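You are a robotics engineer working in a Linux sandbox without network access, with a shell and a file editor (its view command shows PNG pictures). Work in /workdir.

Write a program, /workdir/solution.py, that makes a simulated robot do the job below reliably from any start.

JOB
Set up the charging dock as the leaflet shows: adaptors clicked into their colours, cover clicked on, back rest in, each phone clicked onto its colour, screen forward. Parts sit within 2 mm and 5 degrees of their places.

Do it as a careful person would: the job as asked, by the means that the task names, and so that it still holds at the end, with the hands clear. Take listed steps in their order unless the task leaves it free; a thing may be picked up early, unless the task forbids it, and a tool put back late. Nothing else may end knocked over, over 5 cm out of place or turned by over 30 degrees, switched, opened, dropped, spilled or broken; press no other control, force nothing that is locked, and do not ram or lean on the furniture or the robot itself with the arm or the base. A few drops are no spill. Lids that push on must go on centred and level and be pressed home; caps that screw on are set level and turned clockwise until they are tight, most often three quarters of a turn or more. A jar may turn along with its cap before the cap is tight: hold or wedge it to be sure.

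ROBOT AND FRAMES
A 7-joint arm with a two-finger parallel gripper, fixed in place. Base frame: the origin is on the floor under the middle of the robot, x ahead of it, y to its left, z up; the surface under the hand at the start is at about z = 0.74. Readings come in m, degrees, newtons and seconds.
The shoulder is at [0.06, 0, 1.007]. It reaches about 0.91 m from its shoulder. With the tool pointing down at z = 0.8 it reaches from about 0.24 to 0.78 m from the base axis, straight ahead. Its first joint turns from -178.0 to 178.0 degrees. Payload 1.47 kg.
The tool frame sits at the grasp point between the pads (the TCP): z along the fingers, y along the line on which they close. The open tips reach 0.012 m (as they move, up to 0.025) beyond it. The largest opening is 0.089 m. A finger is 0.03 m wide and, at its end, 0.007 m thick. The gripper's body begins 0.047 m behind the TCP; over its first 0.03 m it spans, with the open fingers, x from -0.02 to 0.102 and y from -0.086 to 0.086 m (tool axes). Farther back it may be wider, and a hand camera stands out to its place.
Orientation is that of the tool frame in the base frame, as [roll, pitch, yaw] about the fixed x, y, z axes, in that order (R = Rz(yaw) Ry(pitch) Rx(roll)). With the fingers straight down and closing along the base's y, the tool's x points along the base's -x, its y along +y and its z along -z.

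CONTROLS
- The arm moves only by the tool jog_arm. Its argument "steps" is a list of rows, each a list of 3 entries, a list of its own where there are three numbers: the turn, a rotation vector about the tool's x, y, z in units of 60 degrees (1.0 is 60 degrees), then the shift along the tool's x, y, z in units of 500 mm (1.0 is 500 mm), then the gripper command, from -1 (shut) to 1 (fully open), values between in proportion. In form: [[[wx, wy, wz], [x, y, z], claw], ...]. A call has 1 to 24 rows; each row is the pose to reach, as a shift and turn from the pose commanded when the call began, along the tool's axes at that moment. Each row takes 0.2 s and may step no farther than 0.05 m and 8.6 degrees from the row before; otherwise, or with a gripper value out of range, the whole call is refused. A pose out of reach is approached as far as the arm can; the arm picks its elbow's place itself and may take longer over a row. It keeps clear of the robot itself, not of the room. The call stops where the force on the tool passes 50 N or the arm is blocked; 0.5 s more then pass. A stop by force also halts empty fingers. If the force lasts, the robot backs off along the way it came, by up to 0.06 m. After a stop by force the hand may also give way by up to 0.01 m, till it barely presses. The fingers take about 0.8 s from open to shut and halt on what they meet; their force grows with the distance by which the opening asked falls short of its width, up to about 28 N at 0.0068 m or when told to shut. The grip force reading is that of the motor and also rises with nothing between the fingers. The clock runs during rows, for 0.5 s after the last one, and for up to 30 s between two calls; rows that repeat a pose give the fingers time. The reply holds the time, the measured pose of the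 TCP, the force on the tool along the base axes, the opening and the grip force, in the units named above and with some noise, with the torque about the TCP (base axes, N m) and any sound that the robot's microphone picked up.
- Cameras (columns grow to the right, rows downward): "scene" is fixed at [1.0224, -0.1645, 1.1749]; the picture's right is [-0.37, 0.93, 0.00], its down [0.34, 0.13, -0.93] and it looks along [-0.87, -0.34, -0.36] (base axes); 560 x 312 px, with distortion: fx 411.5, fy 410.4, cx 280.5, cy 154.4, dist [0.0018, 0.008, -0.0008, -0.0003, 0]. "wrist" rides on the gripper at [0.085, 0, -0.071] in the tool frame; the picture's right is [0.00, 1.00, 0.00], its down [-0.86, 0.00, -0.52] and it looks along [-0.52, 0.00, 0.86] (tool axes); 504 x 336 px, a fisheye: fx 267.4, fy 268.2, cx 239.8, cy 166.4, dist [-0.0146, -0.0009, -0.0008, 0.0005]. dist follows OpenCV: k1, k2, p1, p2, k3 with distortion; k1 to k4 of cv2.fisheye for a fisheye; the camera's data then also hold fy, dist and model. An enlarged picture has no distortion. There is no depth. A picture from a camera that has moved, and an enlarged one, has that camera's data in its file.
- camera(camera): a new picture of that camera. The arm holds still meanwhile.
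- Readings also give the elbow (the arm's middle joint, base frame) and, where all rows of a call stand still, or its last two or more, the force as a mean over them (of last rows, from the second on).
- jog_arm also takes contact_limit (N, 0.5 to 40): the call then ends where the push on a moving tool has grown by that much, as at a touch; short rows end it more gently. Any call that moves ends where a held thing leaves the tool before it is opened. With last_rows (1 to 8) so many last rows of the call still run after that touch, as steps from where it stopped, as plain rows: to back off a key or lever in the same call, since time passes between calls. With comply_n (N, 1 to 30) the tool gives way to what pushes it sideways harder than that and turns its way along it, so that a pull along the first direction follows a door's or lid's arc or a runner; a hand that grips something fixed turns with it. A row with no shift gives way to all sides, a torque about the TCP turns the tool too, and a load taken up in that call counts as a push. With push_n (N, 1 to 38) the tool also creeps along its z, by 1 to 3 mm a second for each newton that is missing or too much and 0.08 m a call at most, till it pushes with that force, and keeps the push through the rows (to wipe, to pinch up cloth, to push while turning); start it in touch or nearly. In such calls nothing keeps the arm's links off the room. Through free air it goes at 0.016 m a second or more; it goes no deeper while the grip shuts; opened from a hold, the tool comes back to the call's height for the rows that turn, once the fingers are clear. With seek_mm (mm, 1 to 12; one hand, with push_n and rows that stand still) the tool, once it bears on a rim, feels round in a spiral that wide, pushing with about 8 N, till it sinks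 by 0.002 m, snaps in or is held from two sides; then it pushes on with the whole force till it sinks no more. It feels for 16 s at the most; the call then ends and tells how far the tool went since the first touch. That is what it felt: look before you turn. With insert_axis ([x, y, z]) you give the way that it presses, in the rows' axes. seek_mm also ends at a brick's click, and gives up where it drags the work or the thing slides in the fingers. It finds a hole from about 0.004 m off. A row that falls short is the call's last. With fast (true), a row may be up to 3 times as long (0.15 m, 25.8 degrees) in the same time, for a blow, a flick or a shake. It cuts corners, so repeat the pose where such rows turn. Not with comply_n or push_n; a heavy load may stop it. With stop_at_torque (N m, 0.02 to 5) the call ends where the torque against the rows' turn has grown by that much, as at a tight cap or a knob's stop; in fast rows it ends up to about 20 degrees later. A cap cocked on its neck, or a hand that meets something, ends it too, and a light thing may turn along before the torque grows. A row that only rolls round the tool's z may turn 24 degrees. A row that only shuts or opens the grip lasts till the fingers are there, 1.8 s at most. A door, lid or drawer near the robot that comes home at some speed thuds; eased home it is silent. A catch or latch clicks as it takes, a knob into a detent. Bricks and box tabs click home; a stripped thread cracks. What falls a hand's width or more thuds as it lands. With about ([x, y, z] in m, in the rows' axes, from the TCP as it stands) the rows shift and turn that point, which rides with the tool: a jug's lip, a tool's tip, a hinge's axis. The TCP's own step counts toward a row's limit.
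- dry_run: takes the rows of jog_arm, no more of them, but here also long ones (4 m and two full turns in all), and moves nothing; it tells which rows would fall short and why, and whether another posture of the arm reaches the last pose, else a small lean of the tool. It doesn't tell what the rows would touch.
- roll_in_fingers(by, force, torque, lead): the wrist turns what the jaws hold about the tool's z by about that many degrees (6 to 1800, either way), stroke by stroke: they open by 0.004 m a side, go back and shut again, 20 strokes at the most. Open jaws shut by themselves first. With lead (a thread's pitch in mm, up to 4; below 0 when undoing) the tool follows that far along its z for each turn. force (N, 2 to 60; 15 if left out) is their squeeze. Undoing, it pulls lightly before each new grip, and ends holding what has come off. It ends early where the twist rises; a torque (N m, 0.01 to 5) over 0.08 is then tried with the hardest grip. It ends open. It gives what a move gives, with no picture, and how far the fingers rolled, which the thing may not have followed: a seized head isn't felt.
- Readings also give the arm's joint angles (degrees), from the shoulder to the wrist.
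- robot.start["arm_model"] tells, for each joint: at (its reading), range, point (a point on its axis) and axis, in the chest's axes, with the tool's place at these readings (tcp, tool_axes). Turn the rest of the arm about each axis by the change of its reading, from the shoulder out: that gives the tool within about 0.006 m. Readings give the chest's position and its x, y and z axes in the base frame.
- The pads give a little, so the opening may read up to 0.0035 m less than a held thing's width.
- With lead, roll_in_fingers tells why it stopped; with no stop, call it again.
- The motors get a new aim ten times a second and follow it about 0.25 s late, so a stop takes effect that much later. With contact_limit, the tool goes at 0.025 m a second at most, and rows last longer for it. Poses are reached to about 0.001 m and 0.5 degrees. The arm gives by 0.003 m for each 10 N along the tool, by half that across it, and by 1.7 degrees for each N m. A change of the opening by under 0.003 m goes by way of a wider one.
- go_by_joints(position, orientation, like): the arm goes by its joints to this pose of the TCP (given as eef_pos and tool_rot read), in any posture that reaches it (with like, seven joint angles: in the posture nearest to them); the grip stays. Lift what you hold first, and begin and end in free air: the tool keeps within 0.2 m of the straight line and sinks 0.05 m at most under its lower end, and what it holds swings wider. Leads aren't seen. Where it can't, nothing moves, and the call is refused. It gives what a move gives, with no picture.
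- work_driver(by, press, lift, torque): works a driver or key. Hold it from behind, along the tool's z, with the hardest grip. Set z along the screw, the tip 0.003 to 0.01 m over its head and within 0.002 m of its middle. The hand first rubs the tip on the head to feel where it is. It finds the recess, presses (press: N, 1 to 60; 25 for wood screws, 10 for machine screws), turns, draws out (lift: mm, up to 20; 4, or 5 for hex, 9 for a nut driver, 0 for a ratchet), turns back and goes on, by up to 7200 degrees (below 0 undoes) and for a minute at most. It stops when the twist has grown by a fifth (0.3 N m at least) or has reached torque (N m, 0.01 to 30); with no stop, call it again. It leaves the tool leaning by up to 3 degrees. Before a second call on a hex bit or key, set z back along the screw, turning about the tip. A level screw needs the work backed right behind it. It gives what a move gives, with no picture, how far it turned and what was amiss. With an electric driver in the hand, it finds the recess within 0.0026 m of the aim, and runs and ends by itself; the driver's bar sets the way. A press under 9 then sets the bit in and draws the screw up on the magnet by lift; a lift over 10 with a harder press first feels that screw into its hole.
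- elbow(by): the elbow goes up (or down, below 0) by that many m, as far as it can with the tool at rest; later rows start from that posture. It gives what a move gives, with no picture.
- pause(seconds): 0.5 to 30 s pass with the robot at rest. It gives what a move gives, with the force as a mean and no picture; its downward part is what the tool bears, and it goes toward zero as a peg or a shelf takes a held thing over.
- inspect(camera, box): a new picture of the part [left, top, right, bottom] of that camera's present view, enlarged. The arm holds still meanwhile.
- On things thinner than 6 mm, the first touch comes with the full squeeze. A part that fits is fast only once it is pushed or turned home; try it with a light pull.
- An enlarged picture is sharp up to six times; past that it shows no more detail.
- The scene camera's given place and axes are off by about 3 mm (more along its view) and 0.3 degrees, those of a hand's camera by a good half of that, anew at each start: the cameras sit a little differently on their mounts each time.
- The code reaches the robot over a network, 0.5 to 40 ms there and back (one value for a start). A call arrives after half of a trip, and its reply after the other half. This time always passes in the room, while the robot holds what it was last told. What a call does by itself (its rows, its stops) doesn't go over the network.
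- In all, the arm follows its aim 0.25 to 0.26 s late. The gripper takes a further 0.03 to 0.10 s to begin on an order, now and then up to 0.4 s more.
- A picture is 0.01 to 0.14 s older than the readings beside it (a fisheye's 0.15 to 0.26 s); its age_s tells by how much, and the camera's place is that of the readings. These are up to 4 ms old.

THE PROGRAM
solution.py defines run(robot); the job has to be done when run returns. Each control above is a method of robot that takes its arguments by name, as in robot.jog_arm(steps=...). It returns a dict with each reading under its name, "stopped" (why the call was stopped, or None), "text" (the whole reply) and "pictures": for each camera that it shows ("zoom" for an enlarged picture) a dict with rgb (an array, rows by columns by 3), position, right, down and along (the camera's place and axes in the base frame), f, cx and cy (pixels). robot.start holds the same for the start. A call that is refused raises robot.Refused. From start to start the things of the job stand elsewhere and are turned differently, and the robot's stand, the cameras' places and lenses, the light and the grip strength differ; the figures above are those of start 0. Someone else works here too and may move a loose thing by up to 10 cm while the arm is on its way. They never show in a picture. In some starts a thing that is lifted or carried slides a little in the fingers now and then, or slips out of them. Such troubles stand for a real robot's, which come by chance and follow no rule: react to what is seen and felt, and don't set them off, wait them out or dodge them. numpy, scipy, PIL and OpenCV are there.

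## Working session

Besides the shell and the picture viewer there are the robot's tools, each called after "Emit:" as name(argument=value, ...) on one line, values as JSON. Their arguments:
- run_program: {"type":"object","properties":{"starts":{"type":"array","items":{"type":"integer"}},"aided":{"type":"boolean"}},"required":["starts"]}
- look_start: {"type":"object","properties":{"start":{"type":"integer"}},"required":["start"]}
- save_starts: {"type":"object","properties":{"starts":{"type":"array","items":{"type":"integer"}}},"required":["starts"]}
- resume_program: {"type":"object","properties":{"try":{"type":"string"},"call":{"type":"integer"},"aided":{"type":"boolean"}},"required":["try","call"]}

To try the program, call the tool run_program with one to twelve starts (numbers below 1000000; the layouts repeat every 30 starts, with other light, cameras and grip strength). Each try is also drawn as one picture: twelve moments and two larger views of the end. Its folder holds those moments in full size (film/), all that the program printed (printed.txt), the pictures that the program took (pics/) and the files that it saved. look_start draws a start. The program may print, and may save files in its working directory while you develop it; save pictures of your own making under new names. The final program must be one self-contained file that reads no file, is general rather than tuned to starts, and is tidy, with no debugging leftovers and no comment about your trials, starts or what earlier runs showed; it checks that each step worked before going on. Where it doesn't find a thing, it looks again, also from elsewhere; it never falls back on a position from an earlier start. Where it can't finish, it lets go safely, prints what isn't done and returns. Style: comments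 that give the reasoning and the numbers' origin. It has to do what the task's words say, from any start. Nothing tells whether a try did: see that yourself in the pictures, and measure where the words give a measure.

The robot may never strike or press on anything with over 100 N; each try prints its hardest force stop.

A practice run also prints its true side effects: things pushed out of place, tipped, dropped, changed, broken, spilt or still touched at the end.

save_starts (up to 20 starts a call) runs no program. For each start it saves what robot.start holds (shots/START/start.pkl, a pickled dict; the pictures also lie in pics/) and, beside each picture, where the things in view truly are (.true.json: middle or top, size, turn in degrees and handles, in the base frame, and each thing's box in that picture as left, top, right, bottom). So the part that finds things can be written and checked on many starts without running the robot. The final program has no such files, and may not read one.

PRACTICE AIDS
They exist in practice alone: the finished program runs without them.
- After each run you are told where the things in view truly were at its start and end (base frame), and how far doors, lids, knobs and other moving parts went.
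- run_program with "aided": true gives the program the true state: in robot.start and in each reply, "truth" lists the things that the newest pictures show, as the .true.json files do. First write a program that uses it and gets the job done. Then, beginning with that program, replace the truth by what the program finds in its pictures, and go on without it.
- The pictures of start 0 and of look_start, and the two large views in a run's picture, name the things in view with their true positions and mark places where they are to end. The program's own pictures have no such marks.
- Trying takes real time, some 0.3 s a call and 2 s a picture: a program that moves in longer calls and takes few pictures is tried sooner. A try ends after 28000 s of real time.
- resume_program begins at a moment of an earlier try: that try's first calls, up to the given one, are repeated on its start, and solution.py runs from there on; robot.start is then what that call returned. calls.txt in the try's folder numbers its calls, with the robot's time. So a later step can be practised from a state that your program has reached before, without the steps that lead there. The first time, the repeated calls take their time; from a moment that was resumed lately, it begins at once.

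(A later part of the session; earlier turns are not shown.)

Emit:
run_program(starts=[14], aided=true)

```text
start 14: the program ran to its end; ended at 16 s after 24 calls; force stops 0; side effects: none; picture: runs/004_start14/film.png
truly, at the start (base frame, m): white back rest middle [0.696, 0.2, 0.784], turned -90.0 degrees; red adaptor middle [0.648, 0.415, 0.766], turned -90.0 degrees; green adaptor middle [0.528, 0.415, 0.766], turned -90.0 degrees; blue adaptor middle [0.588, 0.415, 0.766], turned -90.0 degrees; dark dock cover middle [0.496, 0.2, 0.755], turned -90.0 degrees; red cased phone middle [0.666, -0.069, 0.812], turned -90.0 degrees; green cased phone middle [0.51, 0.005, 0.812], turned -90.0 degrees; blue cased phone middle [0.588, -0.032, 0.812], turned -90.0 degrees; white charging dock middle [0.598, 0.2, 0.76], turned -90.0 degrees; grey work board middle [0.588, 0.2, 0.755], turned -90.0 degrees
truly, at the end (base frame, m): white back rest middle [0.696, 0.2, 0.784], turned -90.0 degrees; red adaptor middle [0.648, 0.415, 0.766], turned -90.0 degrees; green adaptor middle [0.528, 0.415, 0.766], turned -90.0 degrees; blue adaptor middle [0.588, 0.415, 0.766], turned -90.0 degrees; dark dock cover middle [0.496, 0.2, 0.755], turned -90.0 degrees; red cased phone middle [0.666, -0.069, 0.812], turned -90.0 degrees; green cased phone middle [0.51, 0.005, 0.812], turned -90.0 degrees; blue cased phone middle [0.588, -0.032, 0.812], turned -90.0 degrees; white charging dock middle [0.598, 0.2, 0.76], turned -90.0 degrees; grey work board middle [0.588, 0.2, 0.755], turned -90.0 degrees; dock leaflet middle [0.839, 0.198, 0.873], turned -90.0 degrees
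0], [0.0, 1.0, 0.0], [0.0, 0.0, 1.0]] []
dock [0.63307792 0.2        0.91775164] t: 5.1
eef_pos: [0.6769, 0.1988, 1.0007]
tool_rot: [180.0, -6.5, -180.0]
wrist_force: [0.1, -0.4, -0.5]
wrist_torque: [0.01, -0.01, -0.02]
grip_width: 0.0887
finger_force: 0.0
joint angles: [23.5, 59.8, -34.3, 21.4, 31.2, 108.4, -168.2]
elbow: [0.3208, 0.0823, 1.1165]
out of reach, approached as far as the arm can: row 3 (row 3: the arm is stretched; short by 0.014 m and 4.0 degrees)
joints allow a turn about the tool's z of: [340.0, -10.0]
chest position: [0.0002, -0.0001, 1.0072]
chest axes: [[1.0, -0.0001, 0.0], [0.0001, 1.0, 0.0], [0.0, 0.0, 1.0]] []
dock2 [0.5894  0.2     0.85508] t: 6.7
eef_pos: [0.6637, 0.1991, 0.9269]
tool_rot: [179.9, 24.2, 180.0]
wrist_force: [-0.3, -0.3, -0.1]
wrist_torque: [0.04, 0.04, 0.0]
grip_width: 0.0887
finger_force: 0.0
joint angles: [44.6, 21.9, -27.0, 106.8, 2.6, 30.8, -160.8]
elbow: [0.1857, 0.0896, 1.2616]
joints allow a turn about the tool's z of: [360.0, -20.0]
chest position: [0.0001, 0.0, 1.0072]
chest axes: [[1.0, 0.0001, -0.0001], [-0.0001, 1.0, 0.0], [0.0001, 0.0, 1.0]] []
cover [0.477  0.2    0.8722] t: 8.6
eef_pos: [0.5544, 0.1994, 0.8949]
tool_rot: [180.0, 24.5, -179.9]
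wrist_force: [0.3, -0.7, -0.6]
wrist_torque: [0.01, 0.01, 0.03]
grip_width: 0.0887
finger_force: 0.0
joint angles: [55.7, 6.6, -32.6, 131.5, -17.1, 21.2, -141.3]
elbow: [0.1262, 0.0487, 1.2931]
joints allow a turn about the tool's z of: [360.0, -30.0]
chest position: [0.0001, 0.0, 1.0072]
chest axes: [[1.0, 0.0, 0.0], [0.0, 1.0, 0.0], [0.0, 0.0, 1.0]] []
ad [0.5898  0.415   0.83796] t: 10.5
eef_pos: [0.6714, 0.4141, 0.9091]
tool_rot: [-179.9, 24.4, -179.9]
wrist_force: [0.7, 0.9, -0.4]
wrist_torque: [-0.01, 0.0, 0.0]
grip_width: 0.0887
finger_force: 0.0
joint angles: [52.3, 45.8, -22.7, 70.7, 1.4, 46.3, -142.0]
elbow: [0.2232, 0.1834, 1.176]
joints allow a turn about the tool's z of: [340.0, -40.0]
chest position: [0.0001, 0.0, 1.0072]
chest axes: [[1.0, 0.0001, 0.0], [-0.0001, 1.0, 0.0], [0.0, 0.0, 1.0]] []
ph [ 0.5326  -0.03     0.96212] t: 15.9
eef_pos: [0.5682, -0.0286, 0.9993]
tool_rot: [180.0, 24.5, -179.9]
wrist_force: [0.2, 0.4, 0.0]
wrist_torque: [0.0, 0.0, 0.0]
grip_width: 0.0887
finger_force: 0.1
joint angles: [46.1, -13.9, -47.9, 130.3, -15.5, 35.3, -172.4]
elbow: [0.0637, -0.0538, 1.3015]
joints allow a turn about the tool's z of: [360.0, -30.0]
chest position: [0.0001, 0.0, 1.0072]
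chest axes: [[1.0, 0.0, 0.0], [0.0, 1.0, 0.0], [0.0, 0.0, 1.0]] []
```

```bash
cd /workdir; ls runs/004_start14 runs/004_start14/pics; head -30 runs/004_start14/printed.txt; cat runs/004_start14/calls.txt | cut -c1-150; cat runs/004_start14/pics/*zoom*.json | head -c 1500
```

```text
runs/004_start14:
calls.txt
film
film.png
pics
pics.pkl
printed.txt
solution.py

runs/004_start14/pics:
000_scene.json
000_scene.png
000_wrist.json
000_wrist.png
001_zoom.json
001_zoom.png
004_wrist.json
004_wrist.png
005_zoom.json
005_zoom.png
006_zoom.json
006_zoom.png
007_zoom.json
007_zoom.png
008_zoom.json
008_zoom.png
011_wrist.json
011_wrist.png
012_zoom.json
012_zoom.png
014_wrist.json
014_wrist.png
015_zoom.json
015_zoom.png
017_wrist.json
017_wrist.png
018_zoom.json
018_zoom.png
021_wrist.json
021_wrist.png
022_zoom.json
022_zoom.png
026_wrist.json
026_wrist.png
027_zoom.json
027_zoom.png
leaf [0.70902968 0.2        1.05759429] t: 3.8
eef_pos: [0.7094, 0.1994, 1.0582]
tool_rot: [179.9, 9.9, 180.0]
wrist_force: [0.7, -0.6, -1.1]
wrist_torque: [0.0, 0.01, 0.0]
grip_width: 0.0887
finger_force: 0.1
joint angles: [39.1, 44.6, -45.7, 49.4, 29.3, 85.4, -174.0]
elbow: [0.2641, 0.1162, 1.1898]
joints allow a turn about the tool's z of: [360.0, 0.0]
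chest position: [0.0001, 0.0, 1.0072]
chest axes: [[1.0, 0.0, 0.0], [0.0, 1.0, 0.0], [0.0, 0.0, 1.0]] []
dock [0.63307792 0.2        0.91775164] t: 5.1
eef_pos: [0.6769, 0.1988, 1.0007]
tool_rot: [180.0, -6.5, -180.0]
wrist_force: [0.1, -0.4, -0.5]
wrist_torque: [0.01, -0.01, -0.02]
grip_width: 0.0887
finger_force: 0.0
joint angles: [23.5, 59.8, -34.3, 21.4, 31.2, 108.4, -168.2]
elbow: [0.3208, 0.0823, 1.1165]
out of reach, approached as far as the arm can: row 3 (row 3: the arm is stretched; short by 0.014 m and 4.0 degrees)
joints allow a turn about the tool's z of: [340.0, -10.0]
chest position: [0.0002, -0.0001, 1.0072]
chest axes: [[1.0, -0.0001, 0.0], [0.0001, 1.0, 0.0], [0.0, 0.0, 1.0]] []
dock2 [0.5894  0.2     0.85508] t: 6.7
eef_pos: [0.6637, 0.1991, 0.9269]
tool_rot: [179.9, 24.2, 180.0]
wrist_force: [-0.3, -0.3, -0.1]
wrist_torque: [0.04, 0.04, 0.0]
1 0.0 s inspect
2 1.3 s jog_arm
3 3.8 s jog_arm
4 3.8 s camera
5 3.8 s inspect
6 3.8 s inspect
7 3.9 s inspect
8 3.9 s inspect
9 5.1 s jog_arm
10 5.1 s camera
11 5.2 s inspect
12 6.7 s jog_arm
13 6.7 s camera
14 6.7 s inspect
15 8.6 s jog_arm
16 8.6 s camera
17 8.7 s inspect
18 10.5 s jog_arm
19 10.5 s camera
20 10.6 s inspect
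21 12.6 s jog_arm
22 15.9 s jog_arm
23 15.9 s camera
24 15.9 s inspect
{"position": [0.2068, 0.8543, 1.1978], "right": [-0.9107, -0.4132, 0.0], "down": [-0.1605, 0.3537, -0.9215], "along": [0.3807, -0.8392, -0.3884], "f": 647.7, "cx": 444.6, "cy": 147.0, "age_s": 0.092}{"position": [0.6128, 0.1986, 1.1127], "right": [0.0008, 1.0, 0.0007], "down": [0.7539, -0.0011, 0.6569], "along": [0.6569, -0.0, -0.7539], "f": 606.7, "cx": 477.8, "cy": 465.5, "age_s": 0.251}{"position": [0.6128, 0.1986, 1.1126], "right": [0.0009, 1.0, 0.0007], "down": [0.754, -0.0011, 0.6569], "along": [0.6569, -0.0001, -0.754], "f": 606.3, "cx": 24.5, "cy": 465.5, "age_s": 0.247}{"position": [0.6128, 0.1986, 1.1126], "right": [0.0009, 1.0, 0.0007], "down": [0.754, -0.0011, 0.6569], "along": [0.6569, -0.0001, -0.754], "f": 622.1, "cx": 477.8, "cy": 74.5, "age_s": 0.234}{"position": [0.6128, 0.1986, 1.1126], "right": [0.0009, 1.0, 0.0007], "down": [0.754, -0.0011, 0.6568], "along": [0.6568, -0.0001, -0.754], "f": 621.4, "cx": 24.9, "cy": 74.5, "age_s": 0.23}{"position": [0.5995, 0.1985, 1.0807], "right": [0.0012, 1.0, 0.0006], "down": [0.9084, -0.0013, 0.4181], "along": [0.4181, 0.0, -0.9084], "f": 388.6, "cx": 251.3, "cy": 254.3, "age_s": 0.254}{"position": [0.5557, 0.1987, 0.9552], "right": [-0.0019, 1.0, 0.0], "down": [0.5684, 0.0011, 0.8227], "along": [0.8227, 0.0015, -0.5684], "f": 1310.3, "cx": 250.5, "cy": 284.7, "age_s": 0.24}{"position": [0.4474, 0.1987, 0.9236], "right": [-0.0007, 1.0, 0.0001], "down": [0.564, 0.0003, 0.8258], "along": [0.8258, 0.0006, -0.564], "f": 13
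```

View /workdir/runs/004_start14/film.png

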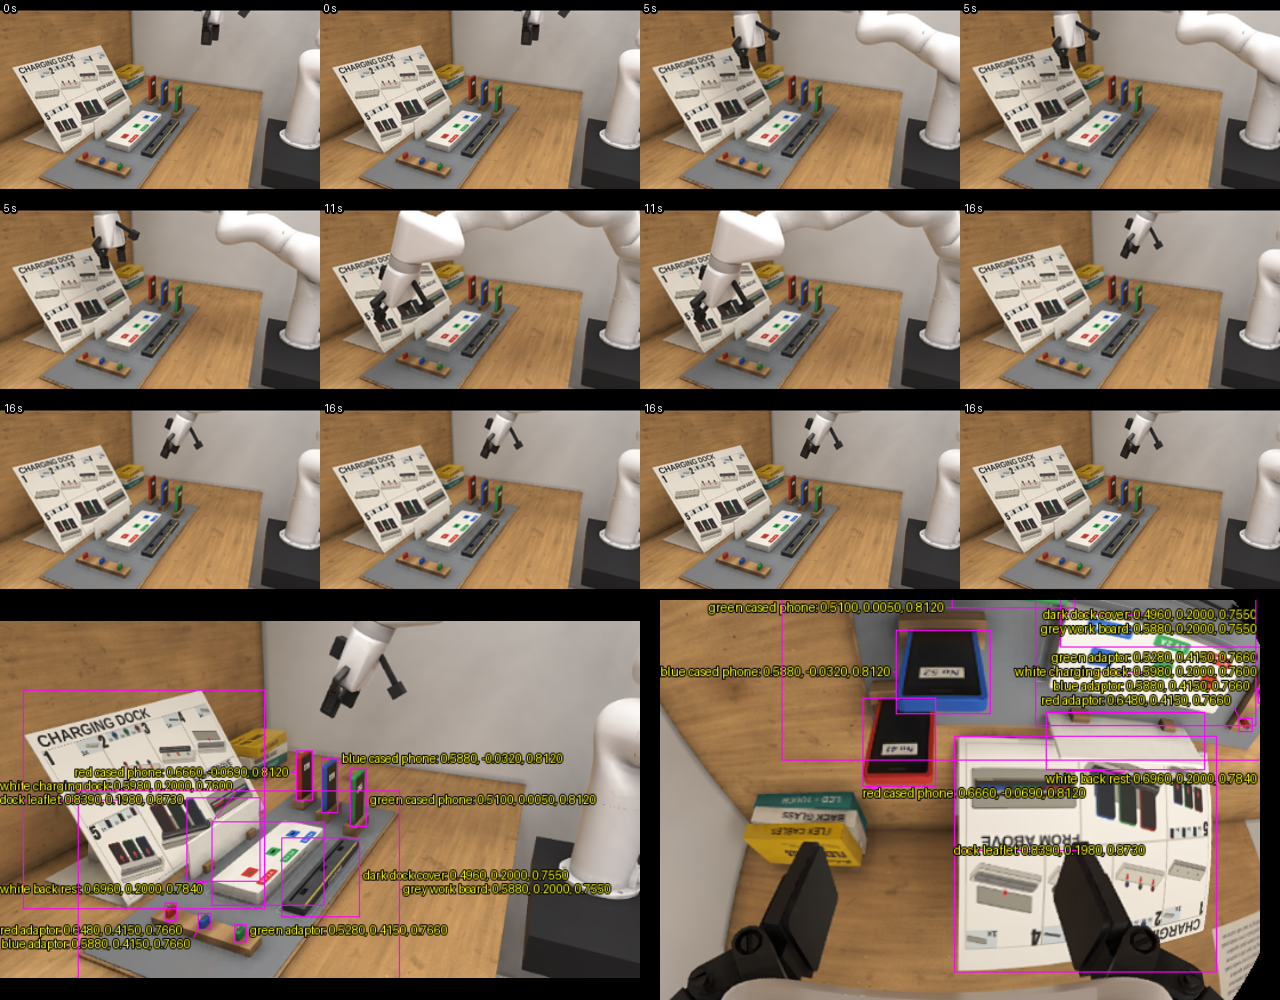

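```bash
cd /workdir; cat > dev/mont.py <<'E'
import sys, cv2, numpy as np
def mont(ims,cols,out,scale=1):
    h=max(i.shape[0] for i in ims); w=max(i.shape[1] for i in ims)
    rows=(len(ims)+cols-1)//cols
    M=np.zeros((rows*h,cols*w,3),np.uint8)
    for k,i in enumerate(ims): M[k//cols*h:k//cols*h+i.shape[0],k%cols*w:k%cols*w+i.shape[1]]=i
    if scale!=1: M=cv2.resize(M,None,fx=scale,fy=scale,interpolation=cv2.INTER_CUBIC if scale>1 else cv2.INTER_AREA)
    cv2.imwrite(out,M)
if __name__=='__main__':
    a=sys.argv[1:]; rot='-r' in a; a=[x for x in a if x!='-r']
    ims=[cv2.imread(f) for f in a[3:]]
    if rot: ims=[i[::-1,::-1] for i in ims]
    mont(ims,int(a[1]),a[0],float(a[2]))
E
P=runs/004_start14/pics; python3 dev/mont.py -r dev/a.png 2 1.5 $P/008_zoom.png $P/007_zoom.png $P/006_zoom.png $P/005_zoom.png; python3 dev/mont.py -r dev/b.png 3 1 $P/012_zoom.png $P/014_wrist.png $P/015_zoom.png $P/017_wrist.png $P/018_zoom.png $P/022_zoom.png $P/027_zoom.png $P/021_wrist.png $P/004_wrist.png
```

```text
(no output)
```

View /workdir/dev/a.png

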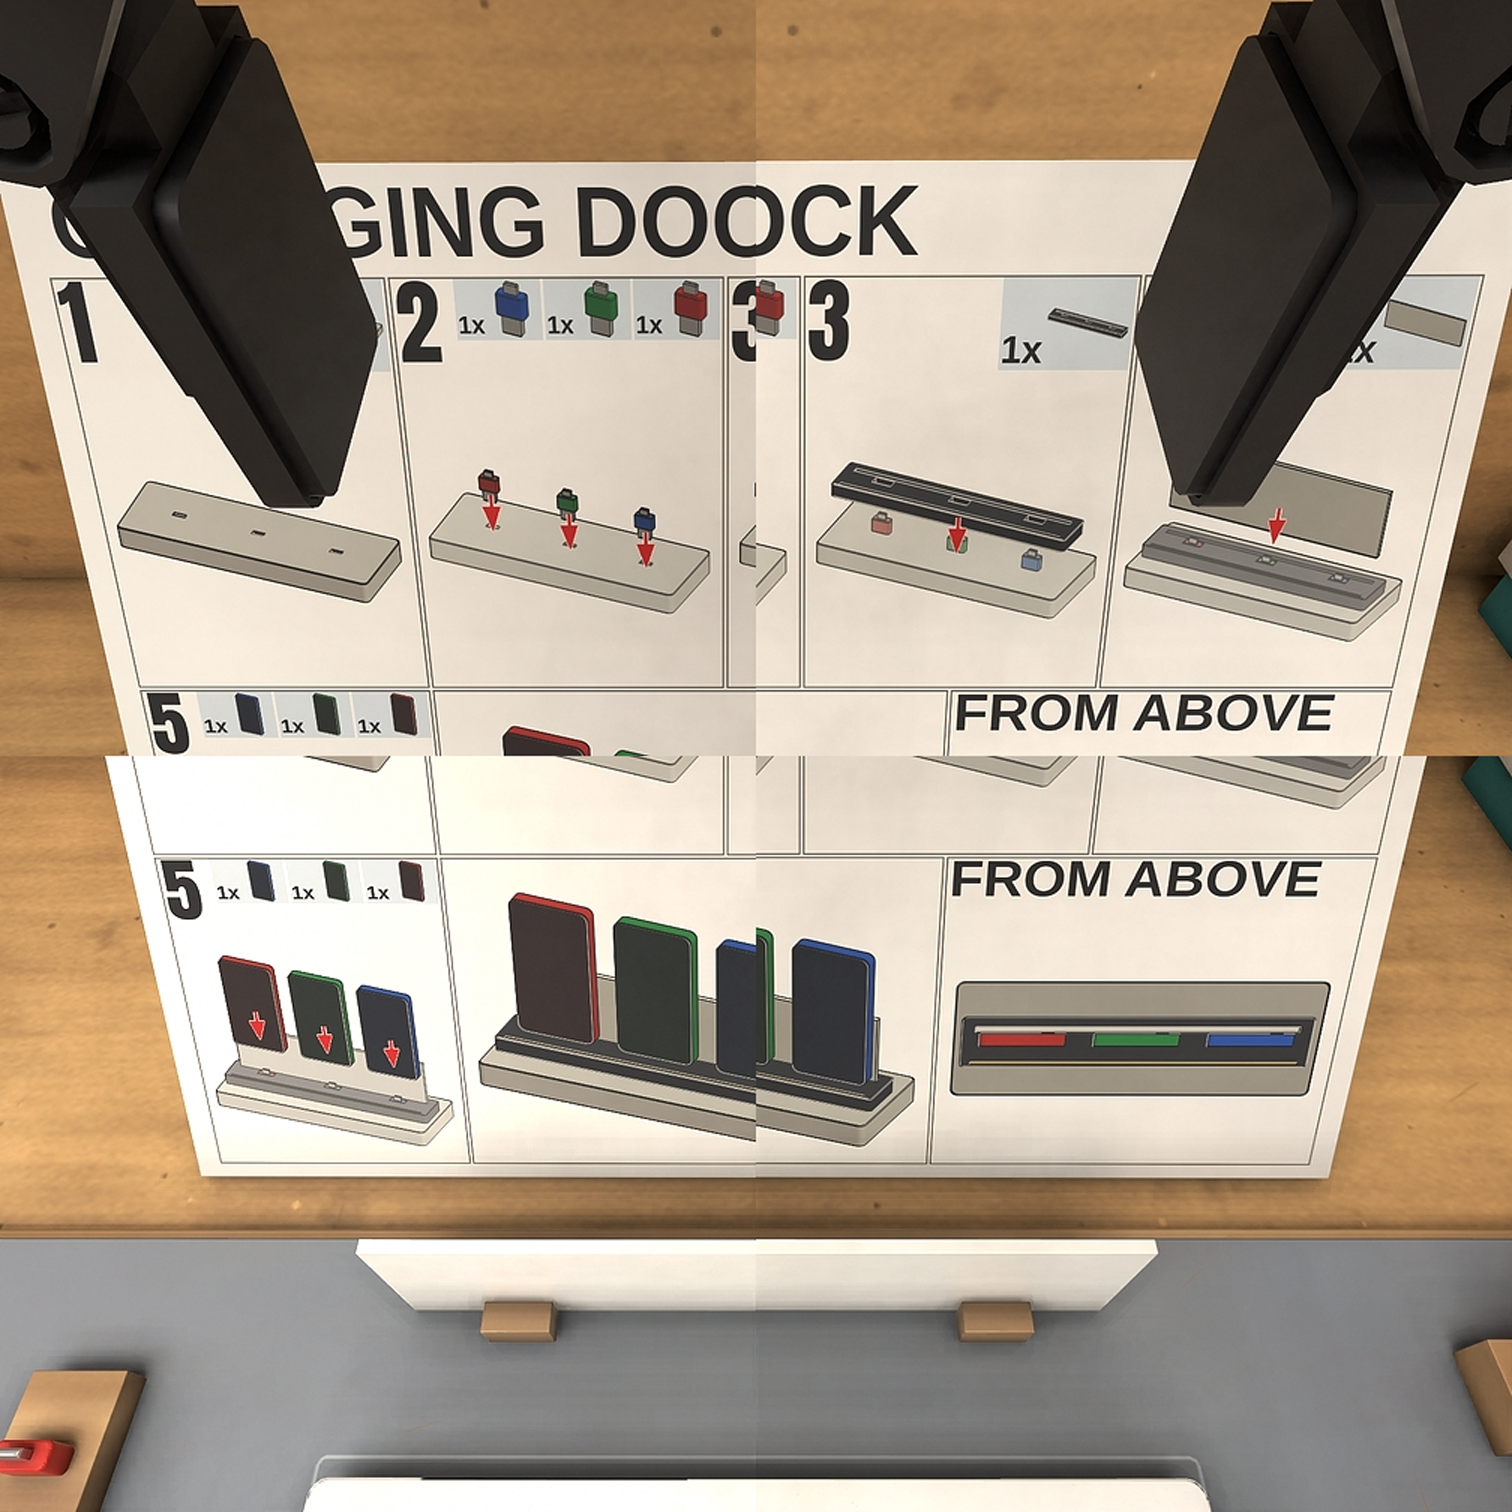

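View /workdir/dev/b.png

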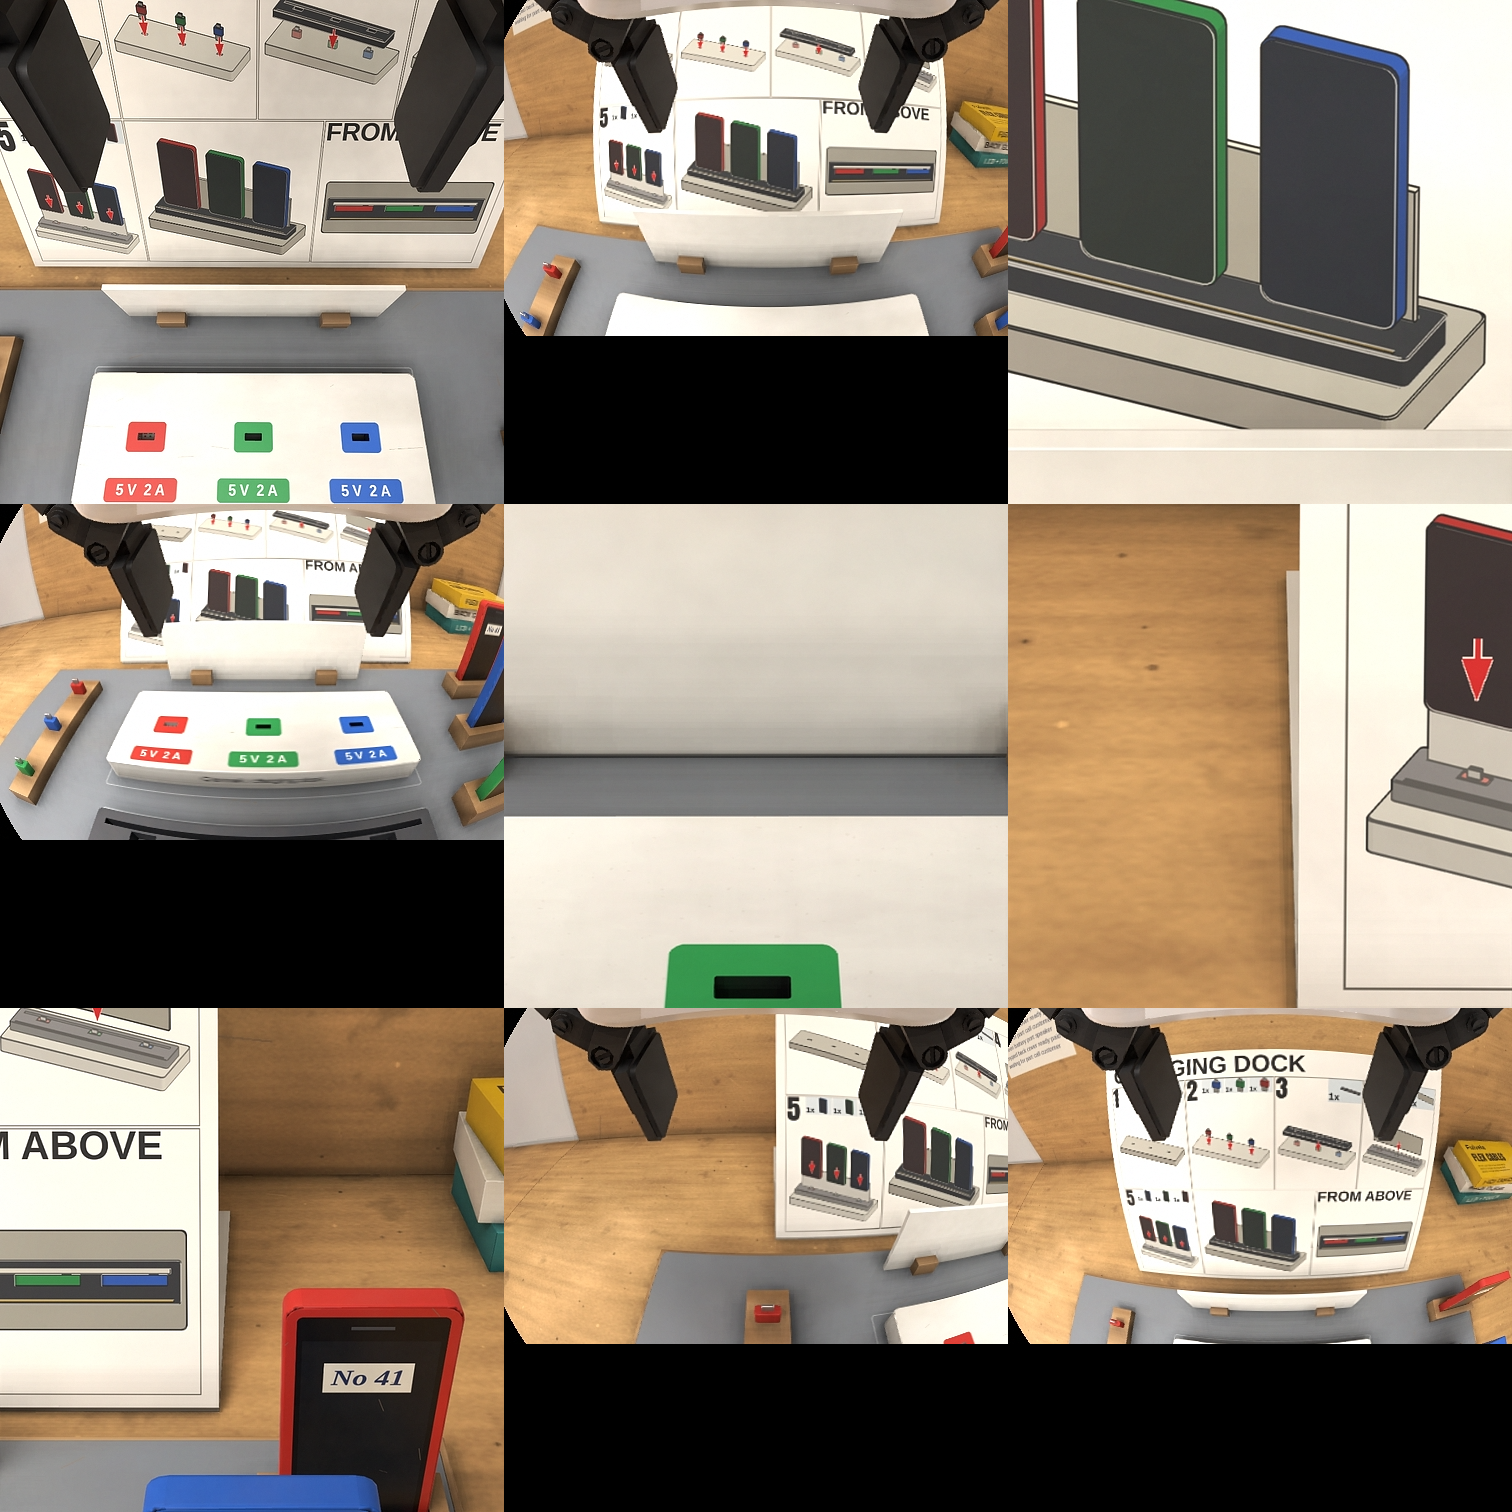

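```bash
cd /workdir
cat > dev/base.py <<'E'
import numpy as np, cv2, pickle
from scipy.spatial.transform import Rotation as Rot
def RPY(r): return Rot.from_euler('xyz', r, degrees=True).as_matrix()
def Rz(a): return Rot.from_euler('z', a, degrees=True).as_matrix()
def Ry(a): return Rot.from_euler('y', a, degrees=True).as_matrix()
def Rx(a): return Rot.from_euler('x', a, degrees=True).as_matrix()
def down(yaw): return Rz(yaw)@np.diag([1.,-1,-1])
def wrap(a): return (a+180)%360-180
def yaw_of(R): return np.degrees(np.arctan2(R[1,0]-R[0,1]*-1,R[0,0]-R[1,1]))
SH=np.array([0.06,0,1.007])
def az(p): return np.degrees(np.arctan2(p[1],p[0]-0.06))
def stretch(p,R):
    v=p-0.247*R[:,2]-SH; a=v@R[:,2]; b=np.sqrt(v@v-a*a); return np.hypot(a,b-0.076)
def short(r):
    return ' | '.join(l for l in r['text'].split('\n') if not l.startswith(('chest','elbow','joints allow')))
class Arm:
    def __init__(s, robot):
        s.r=robot; s.last=robot.start; s.g=1.0
    @property
    def p(s): return np.array(s.last['eef_pos'])
    @property
    def R(s): return RPY(s.last['tool_rot'])
    def jog(s,rows,**kw):
        s.last=s.r.jog_arm(steps=rows,**kw); s.g=rows[-1][2]
        if s.last['stopped'] or 'out of reach' in s.last['text']: print('  !!',short(s.last))
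        return s.last
    def move(s,p,R=None,g=None,step=0.045,fine=False,**kw):
        R=s.R if R is None else R; g=s.g if g is None else g
        p=np.array(p,float); p0=s.p; R0=s.R
        y0=yaw_of(R0); y1=yaw_of(R)
        dy=wrap(y1-y0)
        j7=s.last['joint angles'][6]+az(p)-az(p0)-dy
        if abs(j7)>175: dy+=360*np.sign(j7)
        w=Rot.from_matrix((Rz(-y0)@R0).T@Rz(-y1)@R).as_rotvec(degrees=True)
        n=max(1,int(np.ceil(max(np.linalg.norm(p-p0)/step,(abs(dy)+np.linalg.norm(w))/7.5))))
        path=[(p0+(p-p0)*k/n,Rz(dy*k/n)@R0@Rot.from_rotvec(w*k/n,degrees=True).as_matrix()) for k in range(1,n+1)]
        while path:
            p0=s.p;R0=s.R
            rows=[[list(Rot.from_matrix(R0.T@Q).as_rotvec(degrees=True)/60),list(R0.T@(q-p0)/.5),g] for q,Q in path[:20]]
            path=path[20:]
            r=s.jog(rows,**kw)
            if r['stopped'] or 'out of reach' in r['text']: return r
        if fine: return s.move(p,R)
        return r
    def rel(s,d,n=None,hold=0,**kw):
        d=s.R.T@np.array(d,float); n=n or max(1,int(np.ceil(np.linalg.norm(d)/0.04)))
        rows=[[[0,0,0],list(d*k/n/.5),s.g] for k in range(1,n+1)]
        return s.jog(rows+[rows[-1]]*hold,**kw)
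    def grip(s,w,n=1):
        g=float(np.clip(w/0.0445-1,-1,1))
        return s.jog([[[0,0,0],[0,0,0],g]]*n)
CAM=np.array([0.085,0,-0.071]); AL=np.array([-0.5173,0,0.8558])
def fish(c,P):
    d=np.atleast_2d(P)-c['position']; x=d@c['right']; y=d@c['down']; z=d@c['along']
    if c.get('model')=='fisheye':
        r=np.hypot(x,y)+1e-12; t=np.arctan2(r,z); k=c['dist']; td=t*(1+k[0]*t**2+k[1]*t**4+k[2]*t**6+k[3]*t**8)
        return np.c_[c['cx']+c['f']*td*x/r,c['cy']+c['fy']*td*y/r]
    return np.c_[c['cx']+c['f']*x/z,c['cy']+c.get('fy',c['f'])*y/z]
E
cat dev/base.py > solution.py; cat >> solution.py <<'E'
def run(robot):
    a=Arm(robot)
    D=np.array([0.598,0.2,0.772]); B=Rz(-90)
    pics={}
    def keep(n,r):
        for k,v in r['pictures'].items(): v['p']=r['eef_pos']; v['rot']=r['tool_rot']; pics[n]=v
    def look(name,target,dist,yaw,tilt,zoom=()):
        R=down(yaw)@Ry(tilt)
        cam=D+B@np.array(target)-R@AL*dist
        p=cam-R@CAM
        print(name,p,stretch(p,R))
        r=a.move(p,R); print(short(r))
        keep(name,robot.camera(camera='wrist'))
        for i,(t,h) in enumerate(zoom):
            u,v=fish(pics[name],D+B@np.array(t))[0]
            keep(name+'_'+str(i),robot.inspect(camera='wrist',box=[int(u-h),int(v-h),int(u+h),int(v+h)]))
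    a.move([0.45,0.15,1.02],down(90))
    S=[([x,0,0],42) for x in (-0.08,0,0.08)]
    look('dockA',[0,0,0],0.2,90,31,[([0,0,0],150)]+S)
    look('dockB',[0,0,0],0.2,0,20,[([0,0,0],150)]+S)
    look('dockC',[0,0,0],0.22,-90,10,[([0,0,0],150)]+S)
    C=[([x,-0.102,-0.01],50) for x in (-0.09,0,0.09)]
    look('covA',[0,-0.102,-0.01],0.2,0,31,[([0,-0.102,-0.01],150)]+C)
    look('covB',[0,-0.102,-0.01],0.2,90,10,[([0,-0.102,-0.01],150)]+C)
    A=[([-0.215,y,0],42) for y in (-0.07,-0.01,0.05)]
    look('adA',[-0.215,-0.03,0],0.17,90,31,A)
    look('adB',[-0.215,-0.07,0],0.17,175,-15,A)
    a.move(a.p+[0,0,0.1])
    look('adC',[-0.215,-0.07,0],0.17,90,0,A)
    a.move([0.45,0.15,1.02],down(90))
    P=[([0.195,-0.088,0.09],60),([0.195,-0.088,0.0],60),([0.232,-0.01,0.09],60)]
    look('phA',[0.195,-0.088,0.06],0.2,90,0,P)
    look('phB',[0.195,-0.088,0.06],0.22,140,-15,P)
    pickle.dump(pics,open('pics.pkl','wb'))
E
```

```text
(no output)
```

Emit:
run_program(starts=[14])

```text
start 14: the program crashed; ended at 5 s after 3 calls; force stops 0; side effects: none; picture: runs/005_start14/film.png
truly, at the start (base frame, m): white back rest middle [0.696, 0.2, 0.784], turned -90.0 degrees; red adaptor middle [0.648, 0.415, 0.766], turned -90.0 degrees; green adaptor middle [0.528, 0.415, 0.766], turned -90.0 degrees; blue adaptor middle [0.588, 0.415, 0.766], turned -90.0 degrees; dark dock cover middle [0.496, 0.2, 0.755], turned -90.0 degrees; red cased phone middle [0.666, -0.069, 0.812], turned -90.0 degrees; green cased phone middle [0.51, 0.005, 0.812], turned -90.0 degrees; blue cased phone middle [0.588, -0.032, 0.812], turned -90.0 degrees; white charging dock middle [0.598, 0.2, 0.76], turned -90.0 degrees; grey work board middle [0.588, 0.2, 0.755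], turned -90.0 degrees
truly, at the end (base frame, m): white back rest middle [0.696, 0.2, 0.784], turned -90.0 degrees; red adaptor middle [0.648, 0.415, 0.766], turned -90.0 degrees; green adaptor middle [0.528, 0.415, 0.766], turned -90.0 degrees; blue adaptor middle [0.588, 0.415, 0.766], turned -90.0 degrees; dark dock cover middle [0.496, 0.2, 0.755], turned -90.0 degrees; red cased phone middle [0.666, -0.069, 0.812], turned -90.0 degrees; green cased phone middle [0.51, 0.005, 0.812], turned -90.0 degrees; blue cased phone middle [0.588, -0.032, 0.812], turned -90.0 degrees; white charging dock middle [0.598, 0.2, 0.76], turned -90.0 degrees; grey work board middle [0.588, 0.2, 0.755], turned -90.0 degrees; dock leaflet middle [0.839, 0.198, 0.873], turned -90.0 degrees
dockA [0.598      0.16423709 0.86736148] 0.46834107786864204
t: 5.4 | eef_pos: [0.5964, 0.164, 0.8679] | tool_rot: [180.0, -31.2, 89.9] | wrist_force: [0.1, 0.2, 0.0] | wrist_torque: [-0.02, 0.0, -0.01] | grip_width: 0.0887 | finger_force: 0.0 | joint angles: [37.5, 26.5, -35.3, 107.4, 55.0, 61.5, -117.0]
Traceback (most recent call last):
  File "solution.py", line 77, in run
    look('dockA',[0,0,0],0.2,90,31,[([0,0,0],150)]+S)
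    ~~~~^^^^^^^^^^^^^^^^^^^^^^^^^^^^^^^^^^^^^^^^^^^^^
  File "solution.py", line 71, in look
    keep(name,robot.camera(camera='wrist'))
    ~~~~^^^^^^^^^^^^^^^^^^^^^^^^^^^^^^^^^^^
  File "solution.py", line 64, in keep
    for k,v in r['pictures'].items(): v['p']=r['eef_pos']; v['rot']=r['tool_rot']; pics[n]=v
                                             ~^^^^^^^^^^^
KeyError: 'eef_pos'
```

```bash
cd /workdir; sed -i "s/v\['p'\]=r\['eef_pos'\]; v\['rot'\]=r\['tool_rot'\]/v['p']=a.last['eef_pos']; v['rot']=a.last['tool_rot']; v['text']=r['text']/" solution.py
```

```text
(no output)
```

Emit:
run_program(starts=[14], aided=true)

```text
start 14: the program crashed; ended at 20 s after 29 calls; force stops 0; side effects: none; picture: runs/006_start14/film.png
truly, at the start (base frame, m): white back rest middle [0.696, 0.2, 0.784], turned -90.0 degrees; red adaptor middle [0.648, 0.415, 0.766], turned -90.0 degrees; green adaptor middle [0.528, 0.415, 0.766], turned -90.0 degrees; blue adaptor middle [0.588, 0.415, 0.766], turned -90.0 degrees; dark dock cover middle [0.496, 0.2, 0.755], turned -90.0 degrees; red cased phone middle [0.666, -0.069, 0.812], turned -90.0 degrees; green cased phone middle [0.51, 0.005, 0.812], turned -90.0 degrees; blue cased phone middle [0.588, -0.032, 0.812], turned -90.0 degrees; white charging dock middle [0.598, 0.2, 0.76], turned -90.0 degrees; grey work board middle [0.588, 0.2, 0.755], turned -90.0 degrees
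truly, at the end (base frame, m): white back rest middle [0.696, 0.2, 0.784], turned -90.0 degrees; red adaptor middle [0.648, 0.415, 0.766], turned -90.0 degrees; green adaptor middle [0.528, 0.415, 0.766], turned -90.0 degrees; blue adaptor middle [0.588, 0.415, 0.766], turned -90.0 degrees; dark dock cover middle [0.496, 0.2, 0.755], turned -90.0 degrees; red cased phone middle [0.666, -0.069, 0.812], turned -90.0 degrees; green cased phone middle [0.51, 0.005, 0.812], turned -90.0 degrees; blue cased phone middle [0.588, -0.032, 0.812], turned -90.0 degrees; white charging dock middle [0.598, 0.2, 0.76], turned -90.0 degrees; grey work board middle [0.588, 0.2, 0.755], turned -90.0 degrees; dock leaflet middle [0.839, 0.198, 0.873], turned -90.0 degrees
dockA [0.598      0.16423709 0.86736148] 0.46834107786864204
t: 5.4 | eef_pos: [0.5965, 0.1639, 0.8672] | tool_rot: [-179.8, -30.9, 90.1] | wrist_force: [0.1, 0.2, 0.0] | wrist_torque: [-0.02, 0.0, -0.01] | grip_width: 0.0887 | finger_force: 0.0 | joint angles: [37.3, 26.8, -35.2, 107.0, 54.6, 61.8, -117.0]
dockB [0.58108999 0.2        0.8724333 ] 0.4146682654649468
t: 8.8 | eef_pos: [0.5829, 0.2007, 0.8744] | tool_rot: [-179.4, -20.2, -0.1] | wrist_force: [-0.4, -0.5, -0.7] | wrist_torque: [-0.01, -0.05, -0.01] | grip_width: 0.0887 | finger_force: 0.0 | joint angles: [85.4, 30.4, -65.0, 121.6, 38.3, 30.5, -2.8]
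dockC [0.598      0.19199639 0.89249642] 0.5284310420576255
t: 13.0 | eef_pos: [0.5975, 0.1915, 0.8913] | tool_rot: [179.9, -10.4, -90.1] | wrist_force: [0.1, 0.8, -0.6] | wrist_torque: [0.0, 0.01, -0.01] | grip_width: 0.0887 | finger_force: 0.0 | joint angles: [75.0, 54.8, -75.2, 91.4, 43.5, 76.1, 85.0]
covA [0.46023709 0.2        0.85736148] 0.2712670795472848
t: 16.6 | eef_pos: [0.4601, 0.2009, 0.8572] | tool_rot: [-179.7, -30.8, -0.3] | wrist_force: [1.1, -0.6, 0.4] | wrist_torque: [0.02, -0.04, -0.03] | grip_width: 0.0887 | finger_force: 0.0 | joint angles: [129.5, 24.7, -89.6, 152.0, 37.4, 5.8, 8.7]
covB [0.496      0.20078695 0.86384389] 0.39941190502278795
t: 20.3 | eef_pos: [0.4958, 0.2005, 0.8636] | tool_rot: [179.7, -9.8, 90.0] | wrist_force: [-0.6, 0.5, 0.4] | wrist_torque: [0.03, 0.03, -0.01] | grip_width: 0.0887 | finger_force: 0.0 | joint angles: [141.3, -15.3, -118.3, 127.6, -6.9, 41.2, -63.3]
Traceback (most recent call last):
  File "solution.py", line 82, in run
    look('covB',[0,-0.102,-0.01],0.2,90,10,[([0,-0.102,-0.01],150)]+C)
    ~~~~^^^^^^^^^^^^^^^^^^^^^^^^^^^^^^^^^^^^^^^^^^^^^^^^^^^^^^^^^^^^^^
  File "solution.py", line 74, in look
    keep(name+'_'+str(i),robot.inspect(camera='wrist',box=[int(u-h),int(v-h),int(u+h),int(v+h)]))
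                         ~~~~~~~~~~~~~^^^^^^^^^^^^^^^^^^^^^^^^^^^^^^^^^^^^^^^^^^^^^^^^^^^^^^^^^^
Refused: -9 is not a number from 0 to 336
```

```bash
cd /workdir; python3 - <<'E'
s=open('solution.py').read()
s=s.replace("box=[int(u-h),int(v-h),int(u+h),int(v+h)]","box=[max(0,int(u-h)),max(0,int(v-h)),min(504,int(u+h)),min(336,int(v+h))]")
s=s.replace("0.2,0,20,","0.2,0,5,").replace("0.2,0,31,","0.2,0,0,").replace("0.2,90,10,","0.2,90,31,")
open('solution.py','w').write(s)
E
```

```text
(no output)
```

Emit:
run_program(starts=[14], aided=true)

```text
start 14: the program ran to its end; ended at 54 s after 62 calls; force stops 0; side effects: none; picture: runs/007_start14/film.png
truly, at the start (base frame, m): white back rest middle [0.696, 0.2, 0.784], turned -90.0 degrees; red adaptor middle [0.648, 0.415, 0.766], turned -90.0 degrees; green adaptor middle [0.528, 0.415, 0.766], turned -90.0 degrees; blue adaptor middle [0.588, 0.415, 0.766], turned -90.0 degrees; dark dock cover middle [0.496, 0.2, 0.755], turned -90.0 degrees; red cased phone middle [0.666, -0.069, 0.812], turned -90.0 degrees; green cased phone middle [0.51, 0.005, 0.812], turned -90.0 degrees; blue cased phone middle [0.588, -0.032, 0.812], turned -90.0 degrees; white charging dock middle [0.598, 0.2, 0.76], turned -90.0 degrees; grey work board middle [0.588, 0.2, 0.755], turned -90.0 degrees
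truly, at the end (base frame, m): white back rest middle [0.696, 0.2, 0.784], turned -90.0 degrees; red adaptor middle [0.648, 0.415, 0.766], turned -90.0 degrees; green adaptor middle [0.528, 0.415, 0.766], turned -90.0 degrees; blue adaptor middle [0.588, 0.415, 0.766], turned -90.0 degrees; dark dock cover middle [0.496, 0.2, 0.755], turned -90.0 degrees; red cased phone middle [0.666, -0.069, 0.812], turned -90.0 degrees; green cased phone middle [0.51, 0.005, 0.812], turned -90.0 degrees; blue cased phone middle [0.588, -0.032, 0.812], turned -90.0 degrees; white charging dock middle [0.598, 0.2, 0.76], turned -90.0 degrees; grey work board middle [0.588, 0.2, 0.755], turned -90.0 degrees; dock leaflet middle [0.839, 0.198, 0.873], turned -90.0 degrees
 0.8] | wrist_torque: [0.02, 0.0, 0.01] | grip_width: 0.0887 | finger_force: 0.0 | joint angles: [84.9, 29.0, -66.8, 117.7, 33.2, 55.1, 0.4]
covB [0.496      0.16423709 0.85736148] 0.3662254225184002
t: 20.7 | eef_pos: [0.4956, 0.1646, 0.8582] | tool_rot: [179.5, -31.0, 90.2] | wrist_force: [-0.2, 0.0, -0.1] | wrist_torque: [0.0, -0.02, 0.03] | grip_width: 0.0887 | finger_force: 0.0 | joint angles: [60.9, 11.3, -52.7, 130.9, 54.5, 51.3, -119.9]
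adA [0.568      0.3791578  0.83736169] 0.4938014604055738
t: 22.6 | eef_pos: [0.5688, 0.3795, 0.8367] | tool_rot: [-179.6, -30.5, 89.8] | wrist_force: [0.8, -1.5, 0.3] | wrist_torque: [0.01, 0.05, 0.02] | grip_width: 0.0887 | finger_force: 0.0 | joint angles: [62.2, 39.6, -40.3, 98.3, 68.6, 54.9, -102.8]
adB [0.50596499 0.41692781 0.84318676] 0.4986977622451995
  !! t: 32.6 | eef_pos: [0.5094, 0.4146, 0.8426] | tool_rot: [-179.9, 12.8, -170.9] | wrist_force: [0.7, -1.2, 0.2] | wrist_torque: [0.01, 0.01, 0.02] | grip_width: 0.0887 | finger_force: 0.1 | joint angles: [102.6, 84.4, -94.0, 97.6, 84.9, 80.5, 175.6] | out of reach, approached as far as the arm can: row 2 (row 2: joint 7 at its end (1 is at the shoulder); short by 0.002 m and 8.0 degrees)
t: 32.6 | eef_pos: [0.5094, 0.4146, 0.8426] | tool_rot: [-179.9, 12.8, -170.9] | wrist_force: [0.7, -1.2, 0.2] | wrist_torque: [0.01, 0.01, 0.02] | grip_width: 0.0887 | finger_force: 0.1 | joint angles: [102.6, 84.4, -94.0, 97.6, 84.9, 80.5, 175.6] | out of reach, approached as far as the arm can: row 2 (row 2: joint 7 at its end (1 is at the shoulder); short by 0.002 m and 8.0 degrees)
adC [0.528    0.417941 0.846486] 0.5581948410871046
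t: 47.5 | eef_pos: [0.527, 0.4177, 0.8464] | tool_rot: [-179.7, 0.2, 89.8] | wrist_force: [0.1, -0.6, 0.1] | wrist_torque: [-0.02, 0.0, -0.03] | grip_width: 0.0887 | finger_force: 0.1 | joint angles: [86.6, 68.9, -78.8, 79.7, 67.0, 83.8, -79.5]
phA [0.51    0.02346 0.93216] 0.41227727153491867
t: 51.0 | eef_pos: [0.5126, 0.0249, 0.9318] | tool_rot: [-180.0, 0.0, 90.4] | wrist_force: [0.2, 0.6, -0.3] | wrist_torque: [0.04, 0.01, -0.02] | grip_width: 0.0887 | finger_force: 0.2 | joint angles: [85.8, 46.5, -98.9, 120.4, 47.8, 75.4, -122.9]
phB [0.46543328 0.04239592 0.93782438] 0.3307307908466066
t: 53.5 | eef_pos: [0.4643, 0.0414, 0.9388] | tool_rot: [179.9, 15.3, 139.5] | wrist_force: [-0.6, -0.3, -0.6] | wrist_torque: [0.0, 0.0, 0.0] | grip_width: 0.0887 | finger_force: 0.1 | joint angles: [115.0, 50.0, -112.4, 139.6, 43.6, 57.7, -163.8]
```

```bash
cd /workdir; cat > dev/show.py <<'E'
import sys,pickle,cv2,numpy as np
sys.path.insert(0,'dev'); from mont import mont
P=pickle.load(open(sys.argv[1],'rb')); names=sys.argv[4:]
ims=[]
for n in names:
    i=np.ascontiguousarray(P[n]['rgb'][::-1,::-1,::-1]); cv2.putText(i,n,(5,18),0,0.6,(0,255,255),2); ims.append(i)
mont(ims,int(sys.argv[2]),'dev/a.png',float(sys.argv[3]))
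E
python3 dev/show.py runs/007_start14/pics.pkl 3 1 dockA_0 dockA_1 dockA_2 dockB_0 dockB_1 dockB_3 covA_1 covA_2 covA_3; mv dev/a.png dev/b.png;  python3 dev/show.py runs/007_start14/pics.pkl 3 1 covB_0 covB_2 covB_3 adA_0 adB_0 adC_0 phA_0 phA_1 phB_0; python3 -c "
import pickle
P=pickle.load(open('runs/007_start14/pics.pkl','rb'))
print(P['dockA']['text']);print(P['dockA_1']['text']); print({k:v for k,v in P['dockA_1'].items() if k!='rgb'})"
```

```text
taken
5.00 times; it has an f, cx and cy of its own
{'position': array([0.5955, 0.2001, 0.9726]), 'right': array([1.    , 0.0051, 0.0029]), 'down': array([ 0.0051, -1.    , -0.0018]), 'along': array([ 0.0029,  0.0018, -1.    ]), 'f': 1337.7, 'cx': 239.3, 'cy': 805.1, 'age_s': 0.24, 'p': [0.5964, 0.1642, 0.8685], 'rot': [179.9, -31.2, 90.4], 'text': '5.00 times; it has an f, cx and cy of its own'}
```

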